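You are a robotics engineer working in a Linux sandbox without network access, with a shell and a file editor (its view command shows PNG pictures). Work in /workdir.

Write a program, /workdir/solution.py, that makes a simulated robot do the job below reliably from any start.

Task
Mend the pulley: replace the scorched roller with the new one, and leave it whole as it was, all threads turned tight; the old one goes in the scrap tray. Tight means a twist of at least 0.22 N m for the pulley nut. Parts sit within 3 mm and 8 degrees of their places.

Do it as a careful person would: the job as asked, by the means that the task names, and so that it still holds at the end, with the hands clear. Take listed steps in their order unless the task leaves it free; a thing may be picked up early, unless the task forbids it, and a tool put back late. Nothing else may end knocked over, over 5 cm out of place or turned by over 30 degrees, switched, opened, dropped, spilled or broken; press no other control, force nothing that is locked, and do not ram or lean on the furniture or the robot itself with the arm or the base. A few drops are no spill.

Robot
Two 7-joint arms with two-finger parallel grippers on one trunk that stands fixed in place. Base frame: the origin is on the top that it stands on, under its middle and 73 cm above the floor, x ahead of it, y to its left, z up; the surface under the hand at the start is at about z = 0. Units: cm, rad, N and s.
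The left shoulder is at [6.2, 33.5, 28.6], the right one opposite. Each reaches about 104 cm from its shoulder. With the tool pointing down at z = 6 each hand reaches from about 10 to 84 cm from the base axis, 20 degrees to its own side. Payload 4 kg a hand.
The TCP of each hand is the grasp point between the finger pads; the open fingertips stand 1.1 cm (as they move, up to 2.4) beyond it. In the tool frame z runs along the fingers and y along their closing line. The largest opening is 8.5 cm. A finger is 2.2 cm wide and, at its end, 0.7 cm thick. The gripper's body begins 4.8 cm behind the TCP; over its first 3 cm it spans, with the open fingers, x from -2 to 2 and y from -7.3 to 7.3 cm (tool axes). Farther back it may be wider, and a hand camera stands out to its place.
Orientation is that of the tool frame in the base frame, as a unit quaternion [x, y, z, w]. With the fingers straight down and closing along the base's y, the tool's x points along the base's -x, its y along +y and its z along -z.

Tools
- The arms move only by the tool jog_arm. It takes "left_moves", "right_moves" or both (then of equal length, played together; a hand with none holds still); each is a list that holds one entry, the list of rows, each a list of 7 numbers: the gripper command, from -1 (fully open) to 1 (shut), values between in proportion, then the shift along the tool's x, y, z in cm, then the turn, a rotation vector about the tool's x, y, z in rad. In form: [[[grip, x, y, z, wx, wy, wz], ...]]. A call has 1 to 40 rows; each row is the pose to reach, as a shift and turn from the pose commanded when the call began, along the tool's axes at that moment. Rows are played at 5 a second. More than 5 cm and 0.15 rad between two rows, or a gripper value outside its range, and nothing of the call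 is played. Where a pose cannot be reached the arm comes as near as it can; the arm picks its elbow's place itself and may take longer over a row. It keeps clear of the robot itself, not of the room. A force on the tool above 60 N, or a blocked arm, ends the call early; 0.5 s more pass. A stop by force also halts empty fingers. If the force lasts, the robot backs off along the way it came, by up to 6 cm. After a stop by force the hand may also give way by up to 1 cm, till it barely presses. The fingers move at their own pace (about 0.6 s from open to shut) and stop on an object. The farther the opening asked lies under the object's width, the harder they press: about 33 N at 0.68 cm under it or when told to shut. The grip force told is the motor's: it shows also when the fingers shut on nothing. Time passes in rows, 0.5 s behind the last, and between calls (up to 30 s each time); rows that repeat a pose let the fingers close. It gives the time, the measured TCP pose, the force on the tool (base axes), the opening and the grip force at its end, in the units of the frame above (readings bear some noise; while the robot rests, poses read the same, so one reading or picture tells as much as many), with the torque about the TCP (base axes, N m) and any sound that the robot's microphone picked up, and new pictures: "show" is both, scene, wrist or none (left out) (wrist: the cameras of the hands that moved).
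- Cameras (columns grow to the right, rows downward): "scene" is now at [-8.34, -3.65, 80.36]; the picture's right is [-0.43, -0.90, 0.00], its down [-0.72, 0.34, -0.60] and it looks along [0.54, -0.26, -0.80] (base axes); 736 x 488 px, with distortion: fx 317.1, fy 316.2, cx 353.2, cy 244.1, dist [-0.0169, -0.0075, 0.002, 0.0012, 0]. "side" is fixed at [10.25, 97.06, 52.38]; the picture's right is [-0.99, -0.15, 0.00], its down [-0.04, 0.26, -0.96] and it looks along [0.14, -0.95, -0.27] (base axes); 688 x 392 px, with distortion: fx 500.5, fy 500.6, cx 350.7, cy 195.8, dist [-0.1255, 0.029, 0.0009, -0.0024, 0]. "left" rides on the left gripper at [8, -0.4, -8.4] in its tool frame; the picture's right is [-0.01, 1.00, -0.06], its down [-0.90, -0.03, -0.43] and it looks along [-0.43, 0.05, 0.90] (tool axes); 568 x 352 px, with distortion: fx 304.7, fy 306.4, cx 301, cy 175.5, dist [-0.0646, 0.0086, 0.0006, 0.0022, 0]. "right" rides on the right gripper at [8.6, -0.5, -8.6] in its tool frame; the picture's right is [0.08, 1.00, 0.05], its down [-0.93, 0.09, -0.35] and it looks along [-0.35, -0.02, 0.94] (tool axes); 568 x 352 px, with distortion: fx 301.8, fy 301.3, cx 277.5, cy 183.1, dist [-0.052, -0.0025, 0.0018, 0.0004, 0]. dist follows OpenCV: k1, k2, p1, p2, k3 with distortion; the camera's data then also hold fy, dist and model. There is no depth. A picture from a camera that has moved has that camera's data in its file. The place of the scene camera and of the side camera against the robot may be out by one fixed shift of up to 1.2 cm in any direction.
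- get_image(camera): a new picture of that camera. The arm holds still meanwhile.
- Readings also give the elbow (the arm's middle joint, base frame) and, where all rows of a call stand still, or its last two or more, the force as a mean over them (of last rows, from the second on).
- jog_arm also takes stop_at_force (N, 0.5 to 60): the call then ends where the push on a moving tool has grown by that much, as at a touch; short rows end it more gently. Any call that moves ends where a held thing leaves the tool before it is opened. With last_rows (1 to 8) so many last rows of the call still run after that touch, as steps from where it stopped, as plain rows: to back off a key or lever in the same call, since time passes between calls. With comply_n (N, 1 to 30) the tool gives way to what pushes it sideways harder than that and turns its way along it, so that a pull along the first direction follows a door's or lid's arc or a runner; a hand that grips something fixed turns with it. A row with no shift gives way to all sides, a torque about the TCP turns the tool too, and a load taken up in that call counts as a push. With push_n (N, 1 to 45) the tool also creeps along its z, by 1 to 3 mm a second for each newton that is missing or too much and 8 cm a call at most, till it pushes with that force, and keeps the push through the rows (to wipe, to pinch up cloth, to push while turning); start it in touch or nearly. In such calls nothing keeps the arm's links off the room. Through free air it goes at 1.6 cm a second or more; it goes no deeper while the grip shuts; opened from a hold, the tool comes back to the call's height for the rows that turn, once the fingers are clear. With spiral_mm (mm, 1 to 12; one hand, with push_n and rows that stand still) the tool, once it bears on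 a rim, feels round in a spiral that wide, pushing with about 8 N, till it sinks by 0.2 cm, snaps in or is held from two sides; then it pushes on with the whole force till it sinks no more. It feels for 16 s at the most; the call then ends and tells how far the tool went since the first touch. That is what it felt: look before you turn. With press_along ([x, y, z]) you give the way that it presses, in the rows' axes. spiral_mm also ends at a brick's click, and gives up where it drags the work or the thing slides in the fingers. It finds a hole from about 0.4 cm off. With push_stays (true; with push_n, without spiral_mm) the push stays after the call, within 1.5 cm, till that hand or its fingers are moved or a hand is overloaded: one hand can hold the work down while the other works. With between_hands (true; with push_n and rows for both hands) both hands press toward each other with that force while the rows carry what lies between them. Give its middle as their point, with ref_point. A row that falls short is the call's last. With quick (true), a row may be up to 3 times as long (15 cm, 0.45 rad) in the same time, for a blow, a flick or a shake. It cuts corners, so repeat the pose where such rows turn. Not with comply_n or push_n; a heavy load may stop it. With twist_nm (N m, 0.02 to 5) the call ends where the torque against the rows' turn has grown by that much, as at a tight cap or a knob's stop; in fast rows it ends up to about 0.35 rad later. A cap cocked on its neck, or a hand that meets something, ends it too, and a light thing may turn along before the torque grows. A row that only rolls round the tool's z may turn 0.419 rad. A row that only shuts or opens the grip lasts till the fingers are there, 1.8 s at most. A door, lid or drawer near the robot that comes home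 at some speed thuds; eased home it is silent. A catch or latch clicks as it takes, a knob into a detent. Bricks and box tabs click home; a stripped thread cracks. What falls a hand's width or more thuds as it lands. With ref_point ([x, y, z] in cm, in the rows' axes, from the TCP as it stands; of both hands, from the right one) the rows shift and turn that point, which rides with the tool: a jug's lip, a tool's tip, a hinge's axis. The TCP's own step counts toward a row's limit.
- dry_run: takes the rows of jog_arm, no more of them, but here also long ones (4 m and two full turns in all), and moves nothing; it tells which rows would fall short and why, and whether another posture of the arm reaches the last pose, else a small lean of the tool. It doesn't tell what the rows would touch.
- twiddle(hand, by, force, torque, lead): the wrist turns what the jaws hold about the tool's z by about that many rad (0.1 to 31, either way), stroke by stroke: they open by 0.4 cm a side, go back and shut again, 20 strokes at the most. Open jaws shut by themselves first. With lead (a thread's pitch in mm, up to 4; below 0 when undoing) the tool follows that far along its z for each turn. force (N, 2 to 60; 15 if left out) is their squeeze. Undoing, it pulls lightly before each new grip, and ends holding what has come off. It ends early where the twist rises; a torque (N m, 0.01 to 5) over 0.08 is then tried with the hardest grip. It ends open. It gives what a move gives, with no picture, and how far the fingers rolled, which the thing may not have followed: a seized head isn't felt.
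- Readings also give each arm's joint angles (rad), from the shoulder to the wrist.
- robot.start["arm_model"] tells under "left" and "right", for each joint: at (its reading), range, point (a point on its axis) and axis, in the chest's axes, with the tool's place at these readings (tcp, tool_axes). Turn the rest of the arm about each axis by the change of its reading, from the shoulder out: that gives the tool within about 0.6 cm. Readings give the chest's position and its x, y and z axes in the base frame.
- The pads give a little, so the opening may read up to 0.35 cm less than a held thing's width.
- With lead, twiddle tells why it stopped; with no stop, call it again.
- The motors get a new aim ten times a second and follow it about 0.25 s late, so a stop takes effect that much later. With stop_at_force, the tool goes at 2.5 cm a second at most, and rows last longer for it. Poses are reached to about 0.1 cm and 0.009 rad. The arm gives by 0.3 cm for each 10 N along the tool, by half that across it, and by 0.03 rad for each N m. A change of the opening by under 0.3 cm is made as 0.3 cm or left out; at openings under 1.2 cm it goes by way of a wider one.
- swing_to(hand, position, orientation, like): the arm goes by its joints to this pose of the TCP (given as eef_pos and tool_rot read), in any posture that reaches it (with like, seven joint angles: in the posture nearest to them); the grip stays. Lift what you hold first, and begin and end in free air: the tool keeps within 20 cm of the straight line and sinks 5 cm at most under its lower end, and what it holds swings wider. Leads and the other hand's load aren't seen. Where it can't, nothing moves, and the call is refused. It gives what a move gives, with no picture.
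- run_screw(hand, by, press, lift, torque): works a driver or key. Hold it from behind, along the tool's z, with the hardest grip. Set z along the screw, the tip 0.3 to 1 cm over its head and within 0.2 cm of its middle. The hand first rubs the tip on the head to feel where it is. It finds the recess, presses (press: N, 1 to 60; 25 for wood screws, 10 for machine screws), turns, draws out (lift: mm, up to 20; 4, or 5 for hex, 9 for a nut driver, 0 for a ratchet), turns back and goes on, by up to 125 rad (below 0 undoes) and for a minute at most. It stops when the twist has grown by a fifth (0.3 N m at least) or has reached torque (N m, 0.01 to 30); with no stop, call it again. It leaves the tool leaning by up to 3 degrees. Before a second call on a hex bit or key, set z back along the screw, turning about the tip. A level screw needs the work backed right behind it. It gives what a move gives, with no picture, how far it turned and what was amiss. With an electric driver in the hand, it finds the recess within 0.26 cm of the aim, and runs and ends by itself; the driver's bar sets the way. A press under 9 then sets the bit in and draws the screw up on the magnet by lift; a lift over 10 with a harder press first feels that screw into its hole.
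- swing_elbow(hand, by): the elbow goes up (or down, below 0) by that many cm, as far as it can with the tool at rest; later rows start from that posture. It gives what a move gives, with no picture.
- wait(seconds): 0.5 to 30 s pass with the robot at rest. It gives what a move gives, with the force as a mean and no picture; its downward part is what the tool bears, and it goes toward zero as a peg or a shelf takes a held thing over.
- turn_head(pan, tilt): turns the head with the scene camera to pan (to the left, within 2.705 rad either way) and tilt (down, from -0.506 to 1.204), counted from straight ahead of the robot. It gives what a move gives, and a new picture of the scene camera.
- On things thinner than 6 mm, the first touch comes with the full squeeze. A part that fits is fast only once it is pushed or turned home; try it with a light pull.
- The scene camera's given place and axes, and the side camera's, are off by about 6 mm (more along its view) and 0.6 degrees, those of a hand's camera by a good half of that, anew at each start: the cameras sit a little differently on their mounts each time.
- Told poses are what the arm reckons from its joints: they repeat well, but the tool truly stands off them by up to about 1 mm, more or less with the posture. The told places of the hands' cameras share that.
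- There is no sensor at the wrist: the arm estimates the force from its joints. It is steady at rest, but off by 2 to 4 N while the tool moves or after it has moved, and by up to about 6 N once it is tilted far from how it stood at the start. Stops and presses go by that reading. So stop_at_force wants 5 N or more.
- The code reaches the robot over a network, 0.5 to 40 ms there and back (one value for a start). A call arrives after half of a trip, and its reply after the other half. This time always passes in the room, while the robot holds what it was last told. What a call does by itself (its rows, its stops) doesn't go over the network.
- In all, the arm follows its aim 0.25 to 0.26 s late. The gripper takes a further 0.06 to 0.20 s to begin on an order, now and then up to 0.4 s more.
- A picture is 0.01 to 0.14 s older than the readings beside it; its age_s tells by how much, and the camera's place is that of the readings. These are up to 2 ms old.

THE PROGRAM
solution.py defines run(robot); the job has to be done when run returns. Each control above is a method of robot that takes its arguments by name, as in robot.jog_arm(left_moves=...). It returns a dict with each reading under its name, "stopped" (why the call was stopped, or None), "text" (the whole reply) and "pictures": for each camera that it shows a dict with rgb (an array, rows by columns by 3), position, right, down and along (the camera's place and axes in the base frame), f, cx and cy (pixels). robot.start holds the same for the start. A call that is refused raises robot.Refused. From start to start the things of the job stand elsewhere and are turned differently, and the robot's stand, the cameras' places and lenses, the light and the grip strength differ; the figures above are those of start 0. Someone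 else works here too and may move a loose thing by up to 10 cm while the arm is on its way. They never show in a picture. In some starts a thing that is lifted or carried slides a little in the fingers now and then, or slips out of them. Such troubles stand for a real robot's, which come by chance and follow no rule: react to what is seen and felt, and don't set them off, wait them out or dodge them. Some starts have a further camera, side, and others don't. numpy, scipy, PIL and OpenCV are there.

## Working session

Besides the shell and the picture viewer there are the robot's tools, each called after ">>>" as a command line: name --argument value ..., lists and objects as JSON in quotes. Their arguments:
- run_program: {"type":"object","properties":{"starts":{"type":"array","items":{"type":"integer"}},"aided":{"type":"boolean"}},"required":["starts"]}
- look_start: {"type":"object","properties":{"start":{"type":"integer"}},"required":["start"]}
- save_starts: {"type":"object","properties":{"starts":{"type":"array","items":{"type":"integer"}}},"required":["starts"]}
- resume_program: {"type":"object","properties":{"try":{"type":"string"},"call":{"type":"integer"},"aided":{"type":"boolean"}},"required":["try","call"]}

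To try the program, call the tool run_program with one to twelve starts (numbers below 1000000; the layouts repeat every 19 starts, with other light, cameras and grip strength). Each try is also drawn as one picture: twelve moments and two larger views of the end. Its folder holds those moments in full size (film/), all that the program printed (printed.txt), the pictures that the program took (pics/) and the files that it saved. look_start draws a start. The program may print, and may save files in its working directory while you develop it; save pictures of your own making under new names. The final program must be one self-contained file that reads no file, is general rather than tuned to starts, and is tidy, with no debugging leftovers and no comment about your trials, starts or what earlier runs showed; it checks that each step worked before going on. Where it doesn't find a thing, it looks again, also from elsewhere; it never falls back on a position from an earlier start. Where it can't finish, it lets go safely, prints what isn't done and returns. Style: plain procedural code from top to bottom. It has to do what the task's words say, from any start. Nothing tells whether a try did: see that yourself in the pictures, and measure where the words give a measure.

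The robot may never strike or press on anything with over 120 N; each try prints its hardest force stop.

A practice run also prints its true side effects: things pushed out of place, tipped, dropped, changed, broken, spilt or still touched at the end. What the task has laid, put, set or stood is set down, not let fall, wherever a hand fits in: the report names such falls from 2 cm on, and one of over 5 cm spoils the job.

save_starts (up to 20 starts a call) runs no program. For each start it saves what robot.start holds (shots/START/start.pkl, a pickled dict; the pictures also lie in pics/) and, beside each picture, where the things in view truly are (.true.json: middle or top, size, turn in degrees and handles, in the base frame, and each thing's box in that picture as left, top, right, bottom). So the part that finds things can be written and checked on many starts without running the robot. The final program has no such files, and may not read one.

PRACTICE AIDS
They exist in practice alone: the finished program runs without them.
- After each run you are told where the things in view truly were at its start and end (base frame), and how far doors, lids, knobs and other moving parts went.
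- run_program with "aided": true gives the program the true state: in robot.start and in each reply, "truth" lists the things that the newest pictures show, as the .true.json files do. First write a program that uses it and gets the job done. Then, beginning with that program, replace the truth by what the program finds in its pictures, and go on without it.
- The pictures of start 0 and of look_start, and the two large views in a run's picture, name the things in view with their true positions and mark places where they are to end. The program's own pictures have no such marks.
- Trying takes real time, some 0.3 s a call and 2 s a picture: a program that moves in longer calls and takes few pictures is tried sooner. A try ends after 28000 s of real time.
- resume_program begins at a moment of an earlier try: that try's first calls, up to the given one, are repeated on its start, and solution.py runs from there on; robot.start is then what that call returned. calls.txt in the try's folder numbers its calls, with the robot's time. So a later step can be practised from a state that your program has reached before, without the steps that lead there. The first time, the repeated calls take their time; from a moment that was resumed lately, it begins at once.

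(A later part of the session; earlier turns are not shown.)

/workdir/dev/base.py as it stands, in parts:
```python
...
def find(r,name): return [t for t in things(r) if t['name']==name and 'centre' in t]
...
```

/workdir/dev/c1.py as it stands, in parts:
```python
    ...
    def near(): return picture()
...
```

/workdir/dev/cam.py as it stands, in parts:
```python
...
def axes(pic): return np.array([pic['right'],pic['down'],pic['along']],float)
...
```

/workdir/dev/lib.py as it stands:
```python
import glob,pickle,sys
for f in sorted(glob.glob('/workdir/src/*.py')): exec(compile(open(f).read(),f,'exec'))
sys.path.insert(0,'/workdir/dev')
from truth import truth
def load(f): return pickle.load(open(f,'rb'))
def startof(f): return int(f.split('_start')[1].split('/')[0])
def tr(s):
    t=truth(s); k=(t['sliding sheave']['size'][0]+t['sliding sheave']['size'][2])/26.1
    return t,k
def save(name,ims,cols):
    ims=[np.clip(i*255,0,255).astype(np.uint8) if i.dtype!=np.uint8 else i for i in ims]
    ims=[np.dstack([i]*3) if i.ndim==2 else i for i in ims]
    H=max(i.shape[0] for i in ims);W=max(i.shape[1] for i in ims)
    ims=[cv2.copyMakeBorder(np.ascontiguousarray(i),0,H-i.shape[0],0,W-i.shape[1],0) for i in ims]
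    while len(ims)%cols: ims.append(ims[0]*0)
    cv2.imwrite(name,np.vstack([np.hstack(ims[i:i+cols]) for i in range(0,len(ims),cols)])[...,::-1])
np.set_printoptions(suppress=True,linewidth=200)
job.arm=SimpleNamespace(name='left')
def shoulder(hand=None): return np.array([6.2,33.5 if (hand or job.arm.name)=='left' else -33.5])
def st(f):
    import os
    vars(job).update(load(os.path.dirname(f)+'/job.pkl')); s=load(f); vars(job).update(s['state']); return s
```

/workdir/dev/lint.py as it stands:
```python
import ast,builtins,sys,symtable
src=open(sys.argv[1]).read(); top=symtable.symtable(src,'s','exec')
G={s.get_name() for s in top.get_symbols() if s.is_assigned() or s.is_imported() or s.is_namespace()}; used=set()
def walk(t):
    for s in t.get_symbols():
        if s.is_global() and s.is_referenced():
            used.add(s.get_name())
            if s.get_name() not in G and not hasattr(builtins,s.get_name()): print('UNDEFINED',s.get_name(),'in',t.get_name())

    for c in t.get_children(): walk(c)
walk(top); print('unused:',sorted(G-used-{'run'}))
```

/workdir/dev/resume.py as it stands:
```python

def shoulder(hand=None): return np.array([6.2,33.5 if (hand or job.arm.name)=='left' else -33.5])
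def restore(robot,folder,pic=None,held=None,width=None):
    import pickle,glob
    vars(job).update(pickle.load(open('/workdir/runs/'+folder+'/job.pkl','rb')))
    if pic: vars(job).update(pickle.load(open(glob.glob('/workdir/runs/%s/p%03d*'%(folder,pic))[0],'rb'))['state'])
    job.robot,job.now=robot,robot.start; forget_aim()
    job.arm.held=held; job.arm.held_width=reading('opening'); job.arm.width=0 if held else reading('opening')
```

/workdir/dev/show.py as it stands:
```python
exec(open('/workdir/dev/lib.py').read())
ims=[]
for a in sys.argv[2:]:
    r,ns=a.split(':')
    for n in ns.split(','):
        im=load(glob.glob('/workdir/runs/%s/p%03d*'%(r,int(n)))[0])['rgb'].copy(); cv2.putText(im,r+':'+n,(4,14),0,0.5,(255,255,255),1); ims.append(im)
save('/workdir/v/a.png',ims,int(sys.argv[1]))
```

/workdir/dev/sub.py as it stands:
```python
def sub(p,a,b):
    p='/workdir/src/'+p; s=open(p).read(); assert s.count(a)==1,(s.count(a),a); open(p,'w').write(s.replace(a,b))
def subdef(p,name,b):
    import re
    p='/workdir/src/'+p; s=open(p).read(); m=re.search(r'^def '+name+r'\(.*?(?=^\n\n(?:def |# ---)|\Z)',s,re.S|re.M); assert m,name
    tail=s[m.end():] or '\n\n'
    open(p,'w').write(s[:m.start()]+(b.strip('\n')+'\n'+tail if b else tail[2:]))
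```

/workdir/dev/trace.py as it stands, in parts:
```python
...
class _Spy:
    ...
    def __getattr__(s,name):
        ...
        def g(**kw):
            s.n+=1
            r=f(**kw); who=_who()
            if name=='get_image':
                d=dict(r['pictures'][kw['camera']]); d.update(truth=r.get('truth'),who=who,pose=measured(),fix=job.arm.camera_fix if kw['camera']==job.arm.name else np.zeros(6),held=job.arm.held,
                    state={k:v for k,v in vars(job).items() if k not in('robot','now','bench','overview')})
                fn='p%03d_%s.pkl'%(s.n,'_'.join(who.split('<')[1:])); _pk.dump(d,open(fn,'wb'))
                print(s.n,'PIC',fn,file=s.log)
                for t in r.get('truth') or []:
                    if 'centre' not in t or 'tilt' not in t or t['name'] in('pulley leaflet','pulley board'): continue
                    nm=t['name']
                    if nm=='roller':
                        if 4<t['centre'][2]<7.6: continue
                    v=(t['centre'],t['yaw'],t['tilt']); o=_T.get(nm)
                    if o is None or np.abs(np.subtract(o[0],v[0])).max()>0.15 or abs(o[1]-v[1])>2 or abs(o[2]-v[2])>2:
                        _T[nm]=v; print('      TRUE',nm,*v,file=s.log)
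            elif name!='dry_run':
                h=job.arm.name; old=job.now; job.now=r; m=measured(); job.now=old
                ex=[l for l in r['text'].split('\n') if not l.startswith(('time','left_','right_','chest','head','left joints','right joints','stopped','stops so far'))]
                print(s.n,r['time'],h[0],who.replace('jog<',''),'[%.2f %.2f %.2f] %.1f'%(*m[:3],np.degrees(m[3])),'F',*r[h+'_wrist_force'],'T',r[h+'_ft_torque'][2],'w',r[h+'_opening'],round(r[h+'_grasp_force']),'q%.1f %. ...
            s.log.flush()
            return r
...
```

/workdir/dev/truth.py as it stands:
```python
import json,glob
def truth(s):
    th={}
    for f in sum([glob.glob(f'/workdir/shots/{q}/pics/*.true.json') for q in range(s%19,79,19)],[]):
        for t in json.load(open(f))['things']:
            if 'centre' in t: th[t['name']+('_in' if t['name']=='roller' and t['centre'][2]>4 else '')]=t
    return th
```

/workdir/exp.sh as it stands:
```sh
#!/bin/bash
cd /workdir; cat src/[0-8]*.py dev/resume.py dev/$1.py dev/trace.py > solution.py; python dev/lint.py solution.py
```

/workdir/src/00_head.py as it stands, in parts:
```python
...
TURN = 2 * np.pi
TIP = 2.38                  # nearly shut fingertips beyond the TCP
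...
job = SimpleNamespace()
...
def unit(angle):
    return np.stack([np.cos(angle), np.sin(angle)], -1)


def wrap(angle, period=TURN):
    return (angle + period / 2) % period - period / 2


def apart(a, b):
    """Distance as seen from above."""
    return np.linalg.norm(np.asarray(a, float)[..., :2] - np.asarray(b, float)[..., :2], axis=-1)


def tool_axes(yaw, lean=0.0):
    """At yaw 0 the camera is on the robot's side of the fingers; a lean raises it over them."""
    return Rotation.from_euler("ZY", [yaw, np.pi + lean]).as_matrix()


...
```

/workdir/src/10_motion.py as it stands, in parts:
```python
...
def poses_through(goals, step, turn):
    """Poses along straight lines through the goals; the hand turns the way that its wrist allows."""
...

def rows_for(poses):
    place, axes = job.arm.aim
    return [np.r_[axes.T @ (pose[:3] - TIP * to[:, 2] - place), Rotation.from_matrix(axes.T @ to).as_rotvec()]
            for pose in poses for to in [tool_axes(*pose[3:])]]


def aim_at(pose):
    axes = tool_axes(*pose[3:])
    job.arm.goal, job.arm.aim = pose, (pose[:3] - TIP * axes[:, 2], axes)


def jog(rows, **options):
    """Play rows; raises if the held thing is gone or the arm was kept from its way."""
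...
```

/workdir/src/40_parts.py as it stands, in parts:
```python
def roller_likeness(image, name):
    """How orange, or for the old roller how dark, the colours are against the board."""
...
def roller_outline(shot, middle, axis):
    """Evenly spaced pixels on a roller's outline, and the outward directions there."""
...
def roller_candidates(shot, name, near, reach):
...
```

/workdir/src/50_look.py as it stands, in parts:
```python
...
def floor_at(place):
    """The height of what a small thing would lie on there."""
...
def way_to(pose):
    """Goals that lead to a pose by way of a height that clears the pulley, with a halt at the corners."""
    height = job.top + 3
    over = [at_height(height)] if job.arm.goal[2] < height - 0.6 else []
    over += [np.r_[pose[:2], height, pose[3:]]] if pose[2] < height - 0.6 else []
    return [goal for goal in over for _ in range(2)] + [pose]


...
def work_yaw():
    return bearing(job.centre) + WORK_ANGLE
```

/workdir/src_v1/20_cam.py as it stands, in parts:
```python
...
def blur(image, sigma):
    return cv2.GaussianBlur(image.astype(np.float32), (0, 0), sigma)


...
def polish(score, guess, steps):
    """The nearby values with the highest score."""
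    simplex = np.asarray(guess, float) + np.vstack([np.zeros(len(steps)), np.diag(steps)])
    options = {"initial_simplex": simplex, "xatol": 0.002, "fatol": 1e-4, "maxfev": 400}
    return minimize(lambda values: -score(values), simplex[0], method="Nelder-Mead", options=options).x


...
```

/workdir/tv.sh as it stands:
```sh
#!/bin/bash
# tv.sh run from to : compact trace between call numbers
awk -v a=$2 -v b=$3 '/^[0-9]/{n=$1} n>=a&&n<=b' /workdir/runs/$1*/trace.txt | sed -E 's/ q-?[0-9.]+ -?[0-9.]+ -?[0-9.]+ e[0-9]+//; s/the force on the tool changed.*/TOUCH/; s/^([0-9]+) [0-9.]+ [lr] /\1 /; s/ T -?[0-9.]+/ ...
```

>>> run_program --starts '[8,14,15,16,17,18,19,22,42,50]' --aided true

```text
start 8: the program ran to its end; ended at 113 s after 64 calls; force stops 0; side effects: none; picture: runs/029_start8/film.png
truly, at the start (base frame, cm): roller middle [21.3, -4.9, 6.2], turned -107.0 degrees; roller middle [15.6, -12.7, 1.6], turned -86.0 degrees; ramp plate middle [22.3, -1.2, 8.3], turned -107.0 degrees; starter dog middle [22.4, -1.2, 10.6], turned -107.0 degrees; bronze spacer middle [22.4, -1.3, 9.6], turned -107.0 degrees; thrust washer middle [22.4, -1.2, 11.3], turned -107.0 degrees; pulley nut middle [22.4, -1.3, 12.4], turned -115.0 degrees; scrap tray top [25.2, -20.7, 0.9], turned 49.0 degrees; degreaser spray middle [36.6, -42.9, 12.8], turned 61.0 degrees; pulley leaflet middle [47.3, -1.8, 12.2], turned -95.0 degrees; scrap tray middle [25.2, -20.7, 1.7], turned 49.0 degrees; sliding sheave middle [22.4, -1.3, 6.9], turned -107.0 degrees; fork oil bottle middle [46.5, 37.5, 10.2], turned 97.0 degrees
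truly, at the end (base frame, cm): roller middle [21.3, -4.9, 6.2], turned -107.0 degrees; roller middle [15.6, -12.7, 1.6], turned -86.0 degrees; ramp plate middle [22.3, -1.2, 8.3], turned -107.0 degrees; starter dog middle [22.4, -1.3, 10.6], turned -107.0 degrees; bronze spacer middle [22.4, -1.3, 9.6], turned -107.0 degrees; thrust washer middle [22.4, -1.2, 11.3], turned -107.0 degrees; pulley nut middle [22.4, -1.3, 12.4], turned -115.0 degrees; scrap tray top [25.2, -20.7, 0.9], turned 49.0 degrees; degreaser spray middle [36.6, -42.9, 12.8], turned 61.0 degrees; yellow t-shirt middle [27.2, 48.7, 2.8], its own corners (two of the hem, then the upper outer ends) [[19.2, 49.9, -0.5], [27.0, 51.0, -0.6], [28.0, 38.7, -0.6], [21.9, 56.5, -0.4]], the middle of its top edge [35.9, 42.6, -0.6], 17% lying open
Trouble while trying to find the pulley: there is no room to lay the spacer down.
Trouble while trying to find the pulley: there is no room to lay the new roller down.
Trouble while trying to find the pulley: there is no room to lay the spacer down.
Trouble while trying to find the pulley: there is no room to lay the new roller down.
The pulley is not mended. Not done: find the pulley, and all that follows.
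real 118 s, cpu 8

start 14: the program ran to its end; ended at 171 s after 119 calls; force stops 0; side effects: none; picture: runs/029_start14/film.png
truly, at the start (base frame, cm): roller middle [37.5, 8.0, 6.5], turned -92.0 degrees; roller middle [28.8, -8.3, 2.0], turned -175.0 degrees; ramp plate middle [37.5, 11.5, 8.5], turned -92.0 degrees; starter dog middle [37.6, 11.5, 10.8], turned -92.0 degrees; bronze spacer middle [37.6, 11.5, 9.8], turned -92.0 degrees; thrust washer middle [37.6, 11.5, 11.5], turned -92.0 degrees; pulley nut middle [37.6, 11.5, 12.4], turned -92.0 degrees; scorched roller middle [34.4, 9.9, 6.5], turned -152.0 degrees; scrap tray top [42.5, -3.3, 1.4], turned 85.0 degrees; scrap tray middle [42.5, -3.3, 2.2], turned 85.0 degrees; fork oil bottle middle [41.1, -31.3, 10.7], turned -168.0 degrees; sliding sheave middle [37.6, 11.5, 7.2], turned -92.0 degrees; pulley leaflet middle [62.5, 8.1, 12.7], turned -97.0 degrees; welding rod box middle [57.2, -25.2, 8.6], turned -136.0 degrees; pulley board middle [37.5, 13.1, 0.6], turned -95.0 degrees; yellow t-shirt middle [43.2, 61.3, 3.4], its own corners (two of the hem, then the upper outer ends) [[35.2, 62.5, 0.0], [42.9, 63.6, 0.0], [44.0, 51.3, -0.1], [37.8, 69.1, 0.1]], the middle of its top edge [51.9, 55.2, 0.0], 17% lying open
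truly, at the end (base frame, cm): roller middle [37.5, 8.0, 6.5], turned -92.0 degrees; roller middle [28.7, -8.3, 2.0], turned -175.0 degrees; ramp plate middle [37.5, 11.5, 8.5], turned -92.0 degrees; starter dog middle [37.6, 11.5, 10.8], turned -92.0 degrees; bronze spacer middle [37.6, 11.5, 9.8], turned -92.0 degrees; thrust washer middle [37.6, 11.5, 11.5], turned -92.0 degrees; pulley nut middle [33.8, 32.7, 1.6], turned -60.0 degrees; scorched roller middle [34.4, 9.9, 6.5], turned -152.0 degrees; scrap tray top [42.5, -3.3, 1.4], turned 85.0 degrees; engine oil bottle middle [15.7, 57.2, 16.7], turned -97.0 degrees; yellow t-shirt middle [43.2, 61.3, 3.4], its own corners (two of the hem, then the upper outer ends) [[35.2, 62.5, 0.0], [42.9, 63.6, 0.0], [44.0, 51.3, -0.1], [37.8, 69.1, 0.1]], the middle of its top edge [51.9, 55.2, 0.0], 17% lying open
Trouble while trying to take the washer off: a pose is out of reach.
Trouble while trying to take the washer off: a pose is out of reach.
Trouble while trying to take the washer off: a pose is out of reach.
Trouble while trying to take the washer off: a pose is out of reach.
The pulley is not mended. Not done: take the washer off, and all that follows.
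real 267 s, cpu 3

start 15: the program ran to its end; ended at 140 s after 105 calls; force stops 0; side effects: none; picture: runs/029_start15/film.png
truly, at the start (base frame, cm): roller middle [36.2, -6.0, 6.9], turned -101.0 degrees; roller middle [31.1, -23.2, 2.2], turned 18.0 degrees; roller middle [33.4, -3.5, 6.9], turned -161.0 degrees; ramp plate middle [36.9, -2.3, 9.0], turned -101.0 degrees; starter dog middle [37.0, -2.3, 11.4], turned -101.0 degrees; bronze spacer middle [37.0, -2.3, 10.4], turned -101.0 degrees; thrust washer middle [37.0, -2.3, 12.1], turned -101.0 degrees; pulley nut middle [37.0, -2.3, 13.2], turned -53.0 degrees; scrap tray top [40.1, -17.6, 1.5], turned -21.0 degrees; sliding sheave middle [37.0, -2.3, 7.6], turned -101.0 degrees; pulley leaflet middle [61.7, -5.8, 12.8], turned -100.0 degrees; pulley board middle [36.1, -1.5, 0.7], turned -100.0 degrees; scrap tray middle [40.1, -17.6, 2.3], turned -21.0 degrees
truly, at the end (base frame, cm): roller middle [36.2, -6.2, 6.9], turned -101.0 degrees; roller middle [31.0, -23.2, 2.2], turned 18.0 degrees; roller middle [33.3, -3.6, 6.9], turned -162.0 degrees; ramp plate middle [37.0, -2.3, 9.0], turned -101.0 degrees; starter dog middle [37.0, -2.3, 11.4], turned -101.0 degrees; bronze spacer middle [37.0, -2.3, 10.4], turned -101.0 degrees; thrust washer middle [37.0, -2.3, 12.1], turned -101.0 degrees; pulley nut middle [29.0, 18.7, 1.8], turned -150.0 degrees; scrap tray top [40.1, -17.7, 1.5], turned -21.0 degrees
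Trouble while trying to take the washer off: a pose is out of reach.
Trouble while trying to take the washer off: a pose is out of reach.
Trouble while trying to take the washer off: a pose is out of reach.
Trouble while trying to take the washer off: a pose is out of reach.
The pulley is not mended. Not done: take the washer off, and all that follows.
real 220 s, cpu 3

start 16: the program ran to its end; ended at 281 s after 238 calls; force stops 0; side effects: none; picture: runs/029_start16/film.png
truly, at the start (base frame, cm): roller middle [36.2, 0.0, 6.3], turned -92.0 degrees; roller middle [33.4, -7.1, 2.1], turned 99.0 degrees; roller middle [33.3, 2.0, 6.3], turned -152.0 degrees; ramp plate middle [36.3, 3.6, 8.3], turned -92.0 degrees; starter dog middle [36.3, 3.6, 10.5], turned -92.0 degrees; bronze spacer middle [36.3, 3.6, 9.6], turned -92.0 degrees; thrust washer middle [36.3, 3.6, 11.2], turned -92.0 degrees; pulley nut middle [36.3, 3.6, 12.0], turned 38.0 degrees; scrap tray top [40.5, -15.8, 1.5], turned 120.0 degrees; brake cleaner can middle [55.9, -34.3, 10.1], turned 100.0 degrees; scrap tray middle [40.5, -15.8, 2.3], turned 120.0 degrees; sliding sheave middle [36.3, 3.6, 7.0], turned -92.0 degrees; pulley leaflet middle [62.5, 2.2, 12.4], turned -91.0 degrees; pulley board middle [36.3, 3.6, 0.6], turned -92.0 degrees
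truly, at the end (base frame, cm): roller middle [36.2, 0.0, 6.3], turned -92.0 degrees; roller middle [39.3, 1.7, 6.3], turned -32.0 degrees; roller middle [33.5, -7.0, 2.1], turned 105.0 degrees; roller middle [36.4, 7.0, 6.3], turned 88.0 degrees; roller middle [33.4, 5.4, 6.3], turned 148.0 degrees; roller middle [33.3, 1.9, 6.3], turned -152.0 degrees; ramp plate middle [37.7, 18.2, 1.9], turned -78.0 degrees; starter dog middle [27.1, -24.2, 0.3], turned -123.0 degrees; bronze spacer middle [33.6, -24.9, 0.3], turned -108.0 degrees; thrust washer middle [27.6, 14.5, 1.3], turned -93.0 degrees; pulley nut middle [25.1, -4.0, 1.7], turned 120.0 degrees; scorched roller middle [40.6, -16.0, 2.5], turned 15.0 degrees; scrap tray top [40.5, -15.8, 1.5], turned 120.0 degrees; yellow t-shirt middle [39.3, 52.0, 3.4], its own corners (two of the hem, then the upper outer ends) [[31.2, 52.7, 0.0], [38.9, 54.3, 0.0], [40.6, 42.1, 0.0], [33.4, 59.5, 0.1]], the middle of its top edge [48.3, 46.5, 0.0], 17% lying open
Trouble while trying to seat the new roller: the fingers did not close on the new roller.
Trouble while trying to seat the new roller: the fingers did not close on the new roller.
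Trouble while trying to seat the new roller: the fingers did not close on the new roller.
Trouble while trying to seat the new roller: the fingers did not close on the new roller.
The pulley is not mended. Not done: seat the new roller, and all that follows.
real 364 s, cpu 5

start 17: the program ran to its end; ended at 677 s after 528 calls; force stops 0; side effects: none; picture: runs/029_start17/film.png
truly, at the start (base frame, cm): roller middle [22.1, 2.4, 5.8], turned -73.0 degrees; roller middle [21.9, -7.3, 1.3], turned 1.0 degrees; ramp plate middle [21.0, 5.9, 7.9], turned -73.0 degrees; starter dog middle [21.1, 5.9, 10.3], turned -73.0 degrees; bronze spacer middle [21.1, 5.9, 9.3], turned -73.0 degrees; thrust washer middle [21.1, 5.9, 11.0], turned -73.0 degrees; pulley nut middle [21.1, 5.9, 12.0], turned -87.0 degrees; scorched roller middle [24.7, 5.1, 5.8], turned -13.0 degrees; scrap tray top [32.2, -14.7, 0.6], turned -20.0 degrees; pulley leaflet middle [46.9, 8.8, 12.0], turned -77.0 degrees; brake cleaner can middle [42.0, 41.8, 9.4], turned 55.0 degrees; scrap tray middle [32.2, -14.7, 1.4], turned -20.0 degrees; sliding sheave middle [21.1, 5.9, 6.5], turned -73.0 degrees; pulley board middle [21.6, 3.2, -0.2], turned -77.0 degrees
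truly, at the end (base frame, cm): roller middle [22.1, 2.5, 5.9], turned -73.0 degrees; roller middle [24.7, 5.1, 5.9], turned -14.0 degrees; ramp plate middle [21.0, 5.9, 7.9], turned -73.0 degrees; starter dog middle [21.1, 5.9, 10.3], turned 162.0 degrees; bronze spacer middle [21.1, 5.9, 9.3], turned -73.0 degrees; thrust washer middle [21.1, 5.9, 11.0], turned -74.0 degrees; pulley nut middle [21.1, 6.0, 11.9], turned 85.0 degrees; scorched roller middle [32.1, -14.5, 1.7], turned -60.0 degrees; scrap tray top [32.2, -14.7, 0.6], turned -20.0 degrees; brake cleaner can middle [42.0, 41.8, 9.4], turned 55.0 degrees
Trouble while trying to find the pulley: there is no room to lay the new roller down.
Trouble while trying to put the dog on: the fingers did not close on the dog.
The nut is tightened with about 0.55 N m.
The pulley is mended.
real 1028 s, cpu 8

start 18: the program ran to its end; ended at 529 s after 419 calls; force stops 0; side effects: none; picture: runs/029_start18/film.png
truly, at the start (base frame, cm): roller middle [27.8, -11.8, 2.0], turned -4.0 degrees; roller middle [29.1, 4.9, 6.6], turned 92.0 degrees; roller middle [25.9, 2.8, 6.6], turned 152.0 degrees; ramp plate middle [29.1, 1.1, 8.7], turned -88.0 degrees; starter dog middle [29.2, 1.1, 11.0], turned -88.0 degrees; bronze spacer middle [29.2, 1.1, 10.0], turned -88.0 degrees; thrust washer middle [29.2, 1.1, 11.8], turned -88.0 degrees; pulley nut middle [29.2, 1.1, 12.6], turned -88.0 degrees; scrap tray top [36.0, -16.8, 1.3], turned 92.0 degrees; scrap tray middle [36.0, -16.8, 2.1], turned 92.0 degrees; fork oil bottle middle [31.0, -39.9, 10.6], turned -31.0 degrees; pulley leaflet middle [54.8, 0.5, 12.3], turned -88.0 degrees; sliding sheave middle [29.2, 1.1, 7.3],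 turned -88.0 degrees; pulley board middle [28.2, -1.0, 0.4], turned -88.0 degrees
truly, at the end (base frame, cm): roller middle [29.2, 4.8, 6.6], turned 92.0 degrees; roller middle [25.9, 2.8, 6.6], turned 152.0 degrees; ramp plate middle [29.3, 1.0, 8.7], turned -88.0 degrees; starter dog middle [29.4, 1.0, 11.0], turned -90.0 degrees; bronze spacer middle [29.3, 0.9, 10.0], turned -88.0 degrees; thrust washer middle [29.4, 1.0, 11.7], turned -90.0 degrees; pulley nut middle [29.3, 1.0, 12.6], turned 130.0 degrees; scorched roller middle [36.0, -16.7, 2.4], turned -90.0 degrees; scrap tray top [36.1, -16.9, 1.3], turned 92.0 degrees; fork oil bottle middle [31.0, -39.9, 10.6], turned -31.0 degrees; yellow t-shirt middle [27.7, 47.5, 3.2], its own corners (two of the hem, then the upper outer ends) [[19.6, 47.6, -0.2], [27.1, 49.7, -0.2], [29.7, 37.7, -0.2], [21.3, 54.6, 0.0]], the middle of its top edge [37.1, 42.6, -0.2], 17% lying open
The nut is tightened with about 0.92 N m.
The pulley is mended.
real 724 s, cpu 5

start 19: the program ran to its end; ended at 535 s after 418 calls; force stops 0; side effects: none; picture: runs/029_start19/film.png
truly, at the start (base frame, cm): roller middle [27.0, -8.8, 6.8], turned -101.0 degrees; roller middle [30.6, -7.6, 6.8], turned -41.0 degrees; roller middle [23.6, -17.2, 2.2], turned -143.0 degrees; ramp plate middle [27.6, -5.2, 8.9], turned -101.0 degrees; starter dog middle [27.7, -5.2, 11.2], turned -101.0 degrees; bronze spacer middle [27.7, -5.2, 10.2], turned -101.0 degrees; thrust washer middle [27.7, -5.2, 11.9], turned -101.0 degrees; pulley nut middle [27.7, -5.2, 12.8], turned -101.0 degrees; scrap tray top [31.1, -21.8, 1.6], turned 75.0 degrees; fork oil bottle middle [61.0, 21.3, 10.9], turned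 62.0 degrees; pulley leaflet middle [51.9, -13.2, 12.7], turned -99.0 degrees; scrap tray middle [31.1, -21.8, 2.4], turned 75.0 degrees; sliding sheave middle [27.7, -5.2, 7.5], turned -101.0 degrees; pulley board middle [27.7, -5.2, 0.8], turned -101.0 degrees
truly, at the end (base frame, cm): roller middle [27.1, -8.8, 6.8], turned -101.0 degrees; roller middle [30.6, -7.7, 6.8], turned -41.0 degrees; roller middle [28.5, -1.6, 6.8], turned -101.0 degrees; ramp plate middle [27.7, -5.3, 8.9], turned -101.0 degrees; starter dog middle [27.8, -5.3, 11.2], turned -106.0 degrees; bronze spacer middle [27.7, -5.3, 10.2], turned -102.0 degrees; thrust washer middle [27.8, -5.3, 11.9], turned -102.0 degrees; pulley nut middle [27.8, -5.2, 12.8], turned 83.0 degrees; scorched roller middle [31.2, -21.8, 2.6], turned 75.0 degrees; scrap tray top [31.1, -21.9, 1.6], turned 75.0 degrees
The nut is tightened with about 0.61 N m.
The pulley is mended.
real 755 s, cpu 5

start 22: the program ran to its end; ended at 171 s after 125 calls; force stops 0; side effects: none; picture: runs/029_start22/film.png
truly, at the start (base frame, cm): roller middle [37.6, 5.5, 6.5], turned 87.0 degrees; roller middle [33.2, -15.9, 1.8], turned 111.0 degrees; ramp plate middle [37.4, 1.5, 8.7], turned -93.0 degrees; starter dog middle [37.5, 1.5, 11.1], turned -93.0 degrees; bronze spacer middle [37.5, 1.5, 10.1], turned -93.0 degrees; thrust washer middle [37.5, 1.5, 11.8], turned -93.0 degrees; pulley nut middle [37.4, 1.5, 12.9], turned -166.0 degrees; scorched roller middle [34.1, 3.7, 6.5], turned 147.0 degrees; scrap tray top [42.0, -13.4, 1.1], turned 2.0 degrees; sliding sheave middle [37.4, 1.5, 7.2], turned -93.0 degrees; scrap tray middle [42.0, -13.4, 1.8], turned 2.0 degrees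; pulley leaflet middle [63.6, 2.1, 11.9], turned -91.0 degrees; pulley board middle [37.4, 1.5, 0.2], turned -93.0 degrees; welding rod box middle [66.1, 38.9, 8.2], turned -146.0 degrees
truly, at the end (base frame, cm): roller middle [37.6, 5.4, 6.5], turned 87.0 degrees; roller middle [33.2, -15.9, 1.8], turned 111.0 degrees; ramp plate middle [37.4, 1.5, 8.7], turned -93.0 degrees; starter dog middle [37.4, 1.5, 11.1], turned -93.0 degrees; bronze spacer middle [37.4, 1.5, 10.1], turned -93.0 degrees; thrust washer middle [37.4, 1.5, 11.8], turned -93.0 degrees; pulley nut middle [31.0, 20.3, 1.4], turned 90.0 degrees; scorched roller middle [34.1, 3.6, 6.5], turned 147.0 degrees; scrap tray top [42.0, -13.5, 1.1], turned 2.0 degrees; yellow t-shirt middle [41.1, 49.9, 3.0], its own corners (two of the hem, then the upper outer ends) [[33.1, 50.8, -0.4], [40.8, 52.2, -0.4], [42.3, 40.0, -0.5], [35.4, 57.5, -0.3]], the middle of its top edge [50.1, 44.2, -0.4], 17% lying open
Trouble while trying to take the washer off: a pose is out of reach.
Trouble while trying to take the washer off: a pose is out of reach.
Trouble while trying to take the washer off: a pose is out of reach.
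Trouble while trying to take the washer off: a pose is out of reach.
The pulley is not mended. Not done: take the washer off, and all that follows.
real 278 s, cpu 4

start 42: the program ran to its end; ended at 562 s after 473 calls; force stops 0; side effects: none; picture: runs/029_start42/film.png
truly, at the start (base frame, cm): roller middle [22.4, -13.1, 1.5], turned -94.0 degrees; roller middle [31.5, 4.2, 5.8], turned 84.0 degrees; roller middle [28.5, 2.8, 5.8], turned 144.0 degrees; ramp plate middle [31.1, 0.9, 7.7], turned -96.0 degrees; starter dog middle [31.2, 0.9, 9.8], turned -96.0 degrees; bronze spacer middle [31.2, 0.9, 8.9], turned -96.0 degrees; thrust washer middle [31.2, 0.9, 10.4], turned -96.0 degrees; pulley nut middle [31.2, 0.9, 11.2], turned -96.0 degrees; scrap tray top [35.1, -17.5, 1.2], turned 133.0 degrees; heat paint can middle [56.0, -39.6, 9.8], turned 105.0 degrees; welding rod box middle [41.2, -41.0, 8.3], turned 119.0 degrees; pulley leaflet middle [57.0, -1.8, 12.7], turned -96.0 degrees; scrap tray middle [35.1, -17.5, 2.0], turned 133.0 degrees; sliding sheave middle [31.2, 0.9, 6.4], turned -96.0 degrees; pulley board middle [31.2, 0.9, 0.4], turned -96.0 degrees; degreaser spray middle [59.6, 35.1, 13.1], turned -170.0 degrees
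truly, at the end (base frame, cm): roller middle [30.8, -2.5, 5.8], turned -96.0 degrees; roller middle [31.5, 4.1, 5.8], turned 84.0 degrees; roller middle [28.5, 2.7, 5.8], turned 144.0 degrees; ramp plate middle [31.2, 0.9, 7.7], turned -96.0 degrees; starter dog middle [31.3, 0.8, 9.8], turned -98.0 degrees; bronze spacer middle [31.3, 0.8, 8.9], turned -99.0 degrees; thrust washer middle [31.2, 0.9, 10.4], turned -99.0 degrees; pulley nut middle [31.2, 0.8, 11.2], turned 81.0 degrees; scorched roller middle [35.0, -17.7, 2.1], turned -105.0 degrees; scrap tray top [35.2, -17.5, 1.2], turned 133.0 degrees; welding rod box middle [41.2, -41.0, 8.3], turned 119.0 degrees; yellow t-shirt middle [37.5, 49.0, 3.1], its own corners (two of the hem, then the upper outer ends) [[29.6, 50.3, -0.3], [37.3, 51.3, -0.3], [38.1, 39.0, -0.3], [32.3, 56.9, -0.1]], the middle of its top edge [46.2, 42.8, -0.3], 17% lying open
The nut is tightened with about 0.45 N m.
The pulley is mended.
real 824 s, cpu 6

start 50: the program ran to its end; ended at 158 s after 120 calls; force stops 0; side effects: none; picture: runs/029_start50/film.png
truly, at the start (base frame, cm): roller middle [29.4, 3.6, 6.4], turned 40.0 degrees; roller middle [26.0, 5.0, 6.4], turned 100.0 degrees; roller middle [36.1, -6.8, 2.0], turned -170.0 degrees; ramp plate middle [26.6, 1.3, 8.5], turned -80.0 degrees; starter dog middle [26.6, 1.3, 10.8], turned -80.0 degrees; bronze spacer middle [26.6, 1.3, 9.8], turned -80.0 degrees; thrust washer middle [26.6, 1.3, 11.5], turned -80.0 degrees; pulley nut middle [26.6, 1.3, 12.5], turned 112.0 degrees; scrap tray top [36.8, -19.0, 1.3], turned -129.0 degrees; pulley leaflet middle [53.0, 4.6, 12.2], turned -81.0 degrees; workshop manual middle [34.4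, -46.7, 12.3], turned 109.0 degrees; scrap tray middle [36.8, -19.0, 2.1], turned -129.0 degrees; sliding sheave middle [26.6, 1.3, 7.1], turned -80.0 degrees; pulley board middle [26.6, 1.3, 0.5], turned -80.0 degrees
truly, at the end (base frame, cm): roller middle [29.2, 3.6, 6.4], turned 40.0 degrees; roller middle [25.8, 5.0, 6.4], turned 100.0 degrees; roller middle [36.1, -6.8, 2.0], turned -170.0 degrees; ramp plate middle [26.4, 1.3, 8.5], turned -80.0 degrees; starter dog middle [26.4, 1.3, 10.8], turned -80.0 degrees; bronze spacer middle [26.4, 1.3, 9.8], turned -80.0 degrees; thrust washer middle [26.4, 1.3, 11.5], turned -80.0 degrees; pulley nut middle [41.9, 37.9, 0.4], turned 180.0 degrees; scrap tray top [36.8, -19.0, 1.3], turned -129.0 degrees; workshop manual middle [34.4, -46.7, 12.3], turned 109.0 degrees; yellow t-shirt middle [19.6, 49.3, 3.4], its own corners (two of the hem, then the upper outer ends) [[11.6, 48.4, 0.0], [18.8, 51.5, 0.0], [23.0, 39.9, -0.1], [12.4, 55.5, 0.1]], the middle of its top edge [29.6, 45.7, 0.0], 17% lying open
Trouble while trying to take the washer off: a pose is out of reach.
Trouble while trying to take the washer off: a pose is out of reach.
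Trouble while trying to take the washer off: a pose is out of reach.
Trouble while trying to take the washer off: a pose is out of reach.
The pulley is not mended. Not done: take the washer off, and all that follows.
real 251 s, cpu 3
```

```bash
cd /workdir; for s in 14 15 22 50; do grep "# .*survey" runs/029_start$s/trace.txt | cut -c1-170; done; n=$(grep -m1 TROUBLE runs/029_start15/trace.txt | awk '{print $2}'); awk -v a=$((n-9)) -v b=$((n+8)) '/^[0-9]/{n=$1} n>=a&&n<=b' runs/029_start15/trace.txt | cut -c1-260; n=$(grep -m1 TROUBLE runs/029_start16/trace.txt | awk '{print $2}'); ./tv.sh 029_start16 $((n-14)) $((n+1))
```

```text
   # 14 survey [37.59 11.60] 13.29 27.47 1.02 [0.02 0.19 -0.27] [43.84 28.10] [33.09 25.10] [33.84 32.60] [27.09 -14.15] [20.59 -12.90] [24.84 -20.15]
   # 14 survey [37.00 -2.33] 14.00 18.39 1.05 [0.09 0.56 -0.33] [38.75 13.17] [27.25 7.92] [29.00 18.67] [18.75 9.42] [17.50 2.92] [27.75 13.42]
   # 13 survey [37.49 1.57] 13.73 27.19 1.07 [0.22 -0.09 -0.46] [41.74 16.57] [30.74 13.82] [30.99 20.32] [47.24 28.07] [37.24 28.57] [31.24 -29.93]
   # 15 survey [26.66 1.23] 13.33 39.60 1.03 [0.28 0.26 -0.18] [30.41 17.73] [27.91 -12.52] [41.91 37.98] [37.16 33.23] [14.91 8.48] [21.41 -12.77]
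79 119.7 l travel<set_down [28.97 18.74 3.28] -90.2 F -0.9 -0.2 0.7 T 0.04 w 2.0 37 q1.5 -1.2 -0.7 e50  
80 121.9 l feel_down<set_down [29.04 18.69 1.63] -90.1 F -0.8 -1.3 1.5 T 0.11 w 2.0 37 q1.5 -1.3 -0.7 e49 the force on the tool changed by as much as was as 
81 122.8 l feel_down<set_down [29.05 18.68 1.63] -90.2 F -2.1 -1.0 7.7 T 0.11 w 2.0 38 q1.5 -1.3 -0.7 e49  
82 123.5 l set_down<park [29.04 18.69 1.63] -90.2 F -1.0 -0.4 1.6 T 0.1 w 2.0 36 q1.5 -1.3 -0.7 e49  
83 124.4 l jaws<let_go [29.04 18.69 1.63] -90.2 F -0.9 -0.5 1.2 T 0.1 w 3.13 0 q1.5 -1.3 -0.7 e49  
85 126.5 l go_aloft<travel [29.06 18.70 33.00] -90.2 F -1.8 -0.9 0.4 T -0.01 w 3.13 0 q2.2 -0.5 -1.2 e61  
86 133.3 l swing<go_aloft<travel [35.64 14.47 36.03] -89.8 F 0.3 -1.5 1.5 T -0.12 w 3.13 0 q-0.1 0.0 -2.1 e71  
   # 87 TROUBLE take the washer off a pose is out of reach
88 PIC p088_attempt.pkl
      TRUE pulley nut [29.0, 18.7, 1.8] -150.0 0
91 134.1 l go_aloft<travel [35.74 14.50 35.92] -89.9 F 1.3 -1.3 1.2 T -0.15 w 3.13 0 q-0.1 0.0 -2.1 e70  
   # 92 TROUBLE take the washer off a pose is out of reach
93 PIC p093_attempt.pkl
173 travel<look_down [36.25 -7.15 15.92] 14.9 F 0.1 0.0 -0.1 w 2.56 0  
174 PIC p174_look_down_locate_roller.pkl
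   # 174 new roller [0.35 [33.54 -7.63 1.89] False 1.72]
177 travel<go_near [32.60 -7.78 6.22] -171.4 F -0.4 -0.8 0.6 w 2.56 0  
178 PIC p178_locate_roller_take_roller.pkl
   # 178 new roller [0.64 [33.27 -7.15 1.89] False 3.34]
180 go_near<locate_roller [33.28 -7.14 6.33] 101.4 F 0.3 -0.8 -0.5 w 2.56 0  
181 PIC p181_locate_roller_take_roller.pkl
   # 181 new roller [0.48 [33.39 -6.97 1.89] True -6.97]
183 go_near<take_roller [33.71 -8.06 4.60] 104.9 F -0.9 0.7 -0.3 w 2.96 0  
184 reach_down<take_roller [33.37 -6.96 1.90] 104.9 F -1.6 -0.2 -1.3 w 2.96 0  
185 jaws<grip [33.37 -6.96 1.91] 104.9 F -1.7 -0.1 -1.4 w 1.56 0  
186 jaws<grip [33.37 -6.96 1.91] 104.9 F -1.6 -0.1 -1.4 w 2.36 0  
   # 186 TROUBLE seat the new roller the fingers did not close on the new roller
187 PIC p187_attempt.pkl
      TRUE roller [33.4, -7.1, 2.1] 106.0 6
```

```bash
cd /workdir && python dev/show.py 2 029_start16:174,178,181,187; grep "# .*new roller \[" runs/029_start16/trace.txt | cut -c1-80 | head -9; python - <<'E'
s=open('/workdir/dev/trace.py').read()
s=s.replace("            elif name!='dry_run':","            elif name=='dry_run':\n                if 'short' in r['text']: print(s.n,'DRY',who,r['text'][r['text'].find('('):][:170],file=s.log)\n            else:")
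open('/workdir/dev/trace.py','w').write(s)
E
cat > dev/x2.py <<'E'
def run(robot):
    restore(robot,'029_start15',88)
    rows=[np.r_[0,r] for r in rows_for(poses_through(way_to([*job.centre, job.top + 0.8, work_yaw()]),8,0.3))]
    print(np.round([r[6] for r in rows],1)); print(robot.dry_run(left_moves=[[r.tolist() for r in rows]])['text'])
    for a,b in zip(rows,rows[1:]):
        if np.linalg.norm(a[4:]-b[4:])>3: b[4:]*=1-TURN/np.linalg.norm(b[4:])
    print(robot.dry_run(left_moves=[[r.tolist() for r in rows]])['text'])
E
./exp.sh x2 >/dev/null
```

```text
   # 174 new roller [0.35 [33.54 -7.63 1.89] False 1.72]
   # 178 new roller [0.64 [33.27 -7.15 1.89] False 3.34]
   # 181 new roller [0.48 [33.39 -6.97 1.89] True -6.97]
   # 191 new roller [0.33 [33.56 -7.56 1.89] False 1.82]
   # 194 new roller [0.63 [33.24 -7.12 1.89] False 0.31]
   # 197 new roller [0.50 [33.35 -6.90 1.89] True -6.90]
   # 207 new roller [0.32 [33.56 -7.49 1.89] False 1.80]
   # 210 new roller [0.64 [33.32 -7.12 1.89] False 3.43]
   # 213 new roller [0.51 [33.43 -6.90 1.89] True -6.90]
```

View /workdir/v/a.png

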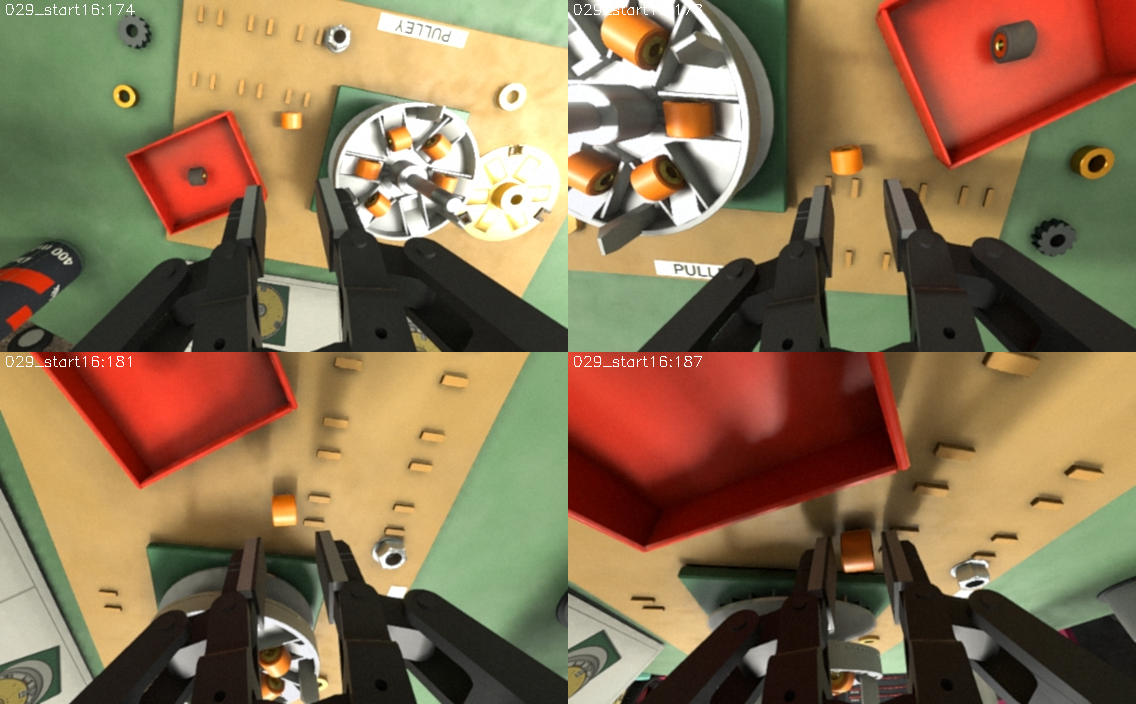

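>>> resume_program --try "runs/029_start15" --call 88 --aided true

```text
start 15: the program ran to its end; ended at 133 s after 2 calls; force stops 0; side effects: none; picture: runs/030_start15/film.png
truly, at the start (base frame, cm): roller middle [36.2, -6.0, 6.9], turned -101.0 degrees; roller middle [31.1, -23.2, 2.2], turned 18.0 degrees; roller middle [33.4, -3.5, 6.9], turned -161.0 degrees; ramp plate middle [36.9, -2.3, 9.0], turned -101.0 degrees; starter dog middle [37.0, -2.3, 11.4], turned -101.0 degrees; bronze spacer middle [37.0, -2.3, 10.4], turned -101.0 degrees; thrust washer middle [37.0, -2.3, 12.1], turned -101.0 degrees; pulley nut middle [37.0, -2.3, 13.2], turned -53.0 degrees; scrap tray top [40.1, -17.6, 1.5], turned -21.0 degrees; sliding sheave middle [37.0, -2.3, 7.6], turned -101.0 degrees; pulley leaflet middle [61.7, -5.8, 12.8], turned -100.0 degrees; pulley board middle [36.1, -1.5, 0.7], turned -100.0 degrees; scrap tray middle [40.1, -17.6, 2.3], turned -21.0 degrees
truly, at the end (base frame, cm): roller middle [36.2, -6.2, 6.9], turned -101.0 degrees; roller middle [31.0, -23.2, 2.2], turned 18.0 degrees; roller middle [33.3, -3.6, 6.9], turned -162.0 degrees; ramp plate middle [37.0, -2.3, 9.0], turned -101.0 degrees; starter dog middle [37.0, -2.3, 11.4], turned -101.0 degrees; bronze spacer middle [37.0, -2.3, 10.4], turned -101.0 degrees; thrust washer middle [37.0, -2.3, 12.1], turned -101.0 degrees; pulley nut middle [29.0, 18.7, 1.8], turned -150.0 degrees; scrap tray top [40.1, -17.7, 1.5], turned -21.0 degrees; sliding sheave middle [37.0, -2.3, 7.6], turned -101.0 degrees; pulley board middle [36.1, -1.5, 0.7], turned -100.0 degrees; pulley leaflet middle [61.7, -5.8, 12.8], turned -100.0 degrees
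[ 0.3  0.6  0.9  1.2  1.5  1.8  2.1  2.3  2.6  2.9 -3.1 -2.8 -2.8 -2.8]
left hand would fall short: row 11, 12, 13, 14 (row 11: joint 6, 7 at its end (1 is at the shoulder); short by 0.5 cm and 1.326 rad; another posture of the arm reaches the last pose)
every row is in reach
real 1 s, cpu 1
```

```bash
cd /workdir && cat > /tmp/e.py <<'E'
exec(open('dev/sub.py').read())
subdef('10_motion.py','rows_for','''
def rows_for(poses):
    """Shifts and turns from the commanded pose; the turns count on past half a turn."""
    (place, axes), rows = job.arm.aim, [np.zeros(6)]
    for pose in poses:
        to = tool_axes(*pose[3:])
        turn = Rotation.from_matrix(axes.T @ to).as_rotvec()
        if np.linalg.norm(turn - rows[-1][3:]) > np.pi:
            turn *= 1 - TURN / np.linalg.norm(turn)
        rows.append(np.r_[axes.T @ (pose[:3] - TIP * to[:, 2] - place), turn])
    return rows[1:]
''')
E
python /tmp/e.py; cat > dev/t6.py <<'E'
exec(open('dev/lib.py').read())
from multiprocessing import Pool
if len(sys.argv)>1: exec(open(sys.argv[1]).read())
def one(f):
    s=st(f); n='old roller' if 'tray' in f else 'new roller'
    T=[t for t in s['truth'] or [] if t['name']==('roller' if n[0]=='n' else 'scorched roller') and t['centre'][2]<4]
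    if not T: return None
    t=T[0]; p=np.r_[t['centre'][:2],floor_at(t['centre'])+job.scale]
    c=roller_candidates(s,n,p+[0.5,0.5,0],3)
    if not c: return (f,0,9,99)
    r=fit_roller(s,n,c[0]); stands=60<t['tilt']<120 and t['foot_top_z'][1]-t['foot_top_z'][0]<1.75*job.scale
    e=0 if stands and r.stands else 99 if stands!=r.stands else round(wrap(np.degrees(r.yaw)-t['yaw']-90,180))
    return f,round(float(r.score),2),round(float(apart(r.place,p)),1),e
F=[f for f in sorted(glob.glob('runs/0*_start*/p*locate_roller*.pkl')+glob.glob('runs/0*_start*/p*locate_tray*.pkl')) if f>'runs/022' and not('022_start23' in f and 141<int(f.split('/p')[1][:3])<270)]
R=[r for r in Pool(2).map(one,F) if r]
for kind in('look_down_locate_roller','locate_roller_take','tray'):
    A=[r for r in R if kind in r[0]]; G=[r for r in A if abs(r[3])<12 and r[2]<0.5]
    print(kind,len(A),'score',np.percentile([r[1] for r in G],[0,20,50]).round(2),'yaw rms %.1f'%np.std([r[3] for r in G]),'pos %.2f'%np.mean([r[2] for r in G]),'BAD',[(r[0][5:21],)+r[1:] for r in A if r not in G])
E
python dev/t6.py
cat > /tmp/a1.py <<'E'
def fit_roller(shot, name, near):
    """A roller close to a point: how well it fits, its middle, whether it stands, and its axis' direction."""
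    image = blur(shot["rgb"], 0.7) / 255
    likeness, shades = blur(roller_likeness(image, name), 0.5), np.log(image + 0.08)
    shades = blur(shades - 0.5 * shades.mean(-1, keepdims=True), 0.6)
    slopes = np.concatenate(np.gradient(shades, axis=(1, 0)), -1)
    offsets = shot["f"] / np.linalg.norm(near - shot["position"]) * np.array([[-0.2], [-0.08], [0.08], [0.2]])

    def sample(layer, spots):
        return cv2.remap(layer, spots.real.astype(np.float32), spots.imag.astype(np.float32), cv2.INTER_LINEAR)

    def contrast(fit):
        axis = np.r_[unit(fit[2]), 0] if len(fit) > 2 else np.array([0, 0, 1.0])
        pixels, outward = roller_outline(shot, np.r_[fit[:2], near[2]], axis)
        seen = sample(likeness, pixels + offsets * outward)
        slope = sample(slopes, pixels[None])[0]
        slope = (slope[:, :3] + 1j * slope[:, 3:]) / outward[:, None]
        edge = (np.linalg.norm(slope.real, axis=1) - np.linalg.norm(slope.imag, axis=1)) / (np.linalg.norm(slope, axis=1) + 0.03)
        return (np.mean((seen[:2].mean(0) - seen[2:].mean(0)) / (seen.max(0) + 0.1)) + edge.mean()) / 2

    fits = [polish(contrast, [*near[:2], yaw], [0.2, 0.2, 0.3]) for yaw in np.arange(0, np.pi, np.pi / 6)]
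    fit = max(fits + [polish(contrast, near[:2], [0.2, 0.2])], key=contrast)
    return SimpleNamespace(score=contrast(fit), place=np.r_[fit[:2], near[2]], stands=len(fit) == 2, yaw=fit[-1])
E
python dev/t6.py /tmp/a1.py
```

```text
look_down_locate_roller 23 score [0.35 0.47 0.51] yaw rms 1.1 pos 0.11 BAD [('023_start1/p144_', 0.41, 0.1, 99), ('023_start3/p157_', 0.35, 0.5, 85), ('023_start5/p143_', 0.4, 0.4, -88), ('024_start14/p150', 0.54, 0.0, 99), ('029_start16/p174', 0.34, 0.5, 89), ('029_start16/p191', 0.32, 0.5, 87), ('029_start16/p207', 0.31, 0.4, 90), ('029_start16/p223', 0.32, 0.5, -89), ('029_start18/p174', 0.43, 0.3, 99), ('029_start19/p174', 0.51, 0.0, 99)]
locate_roller_take 32 score [0.46 0.57 0.64] yaw rms 1.6 pos 0.12 BAD [('029_start16/p181', 0.48, 0.0, 99), ('029_start16/p197', 0.49, 0.0, 89), ('029_start16/p213', 0.5, 0.0, -90), ('029_start16/p229', 0.5, 0.0, -90)]
tray 18 score [0.46 0.52 0.56] yaw rms 1.2 pos 0.12 BAD []
look_down_locate_roller 23 score [0.38 0.46 0.58] yaw rms 0.8 pos 0.10 BAD [('029_start16/p207', 0.37, 0.1, 99)]
locate_roller_take 32 score [0.51 0.58 0.67] yaw rms 1.1 pos 0.11 BAD []
tray 18 score [0.52 0.56 0.59] yaw rms 0.6 pos 0.10 BAD [('023_start5/p141_', 0.57, 0.1, 99)]
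```

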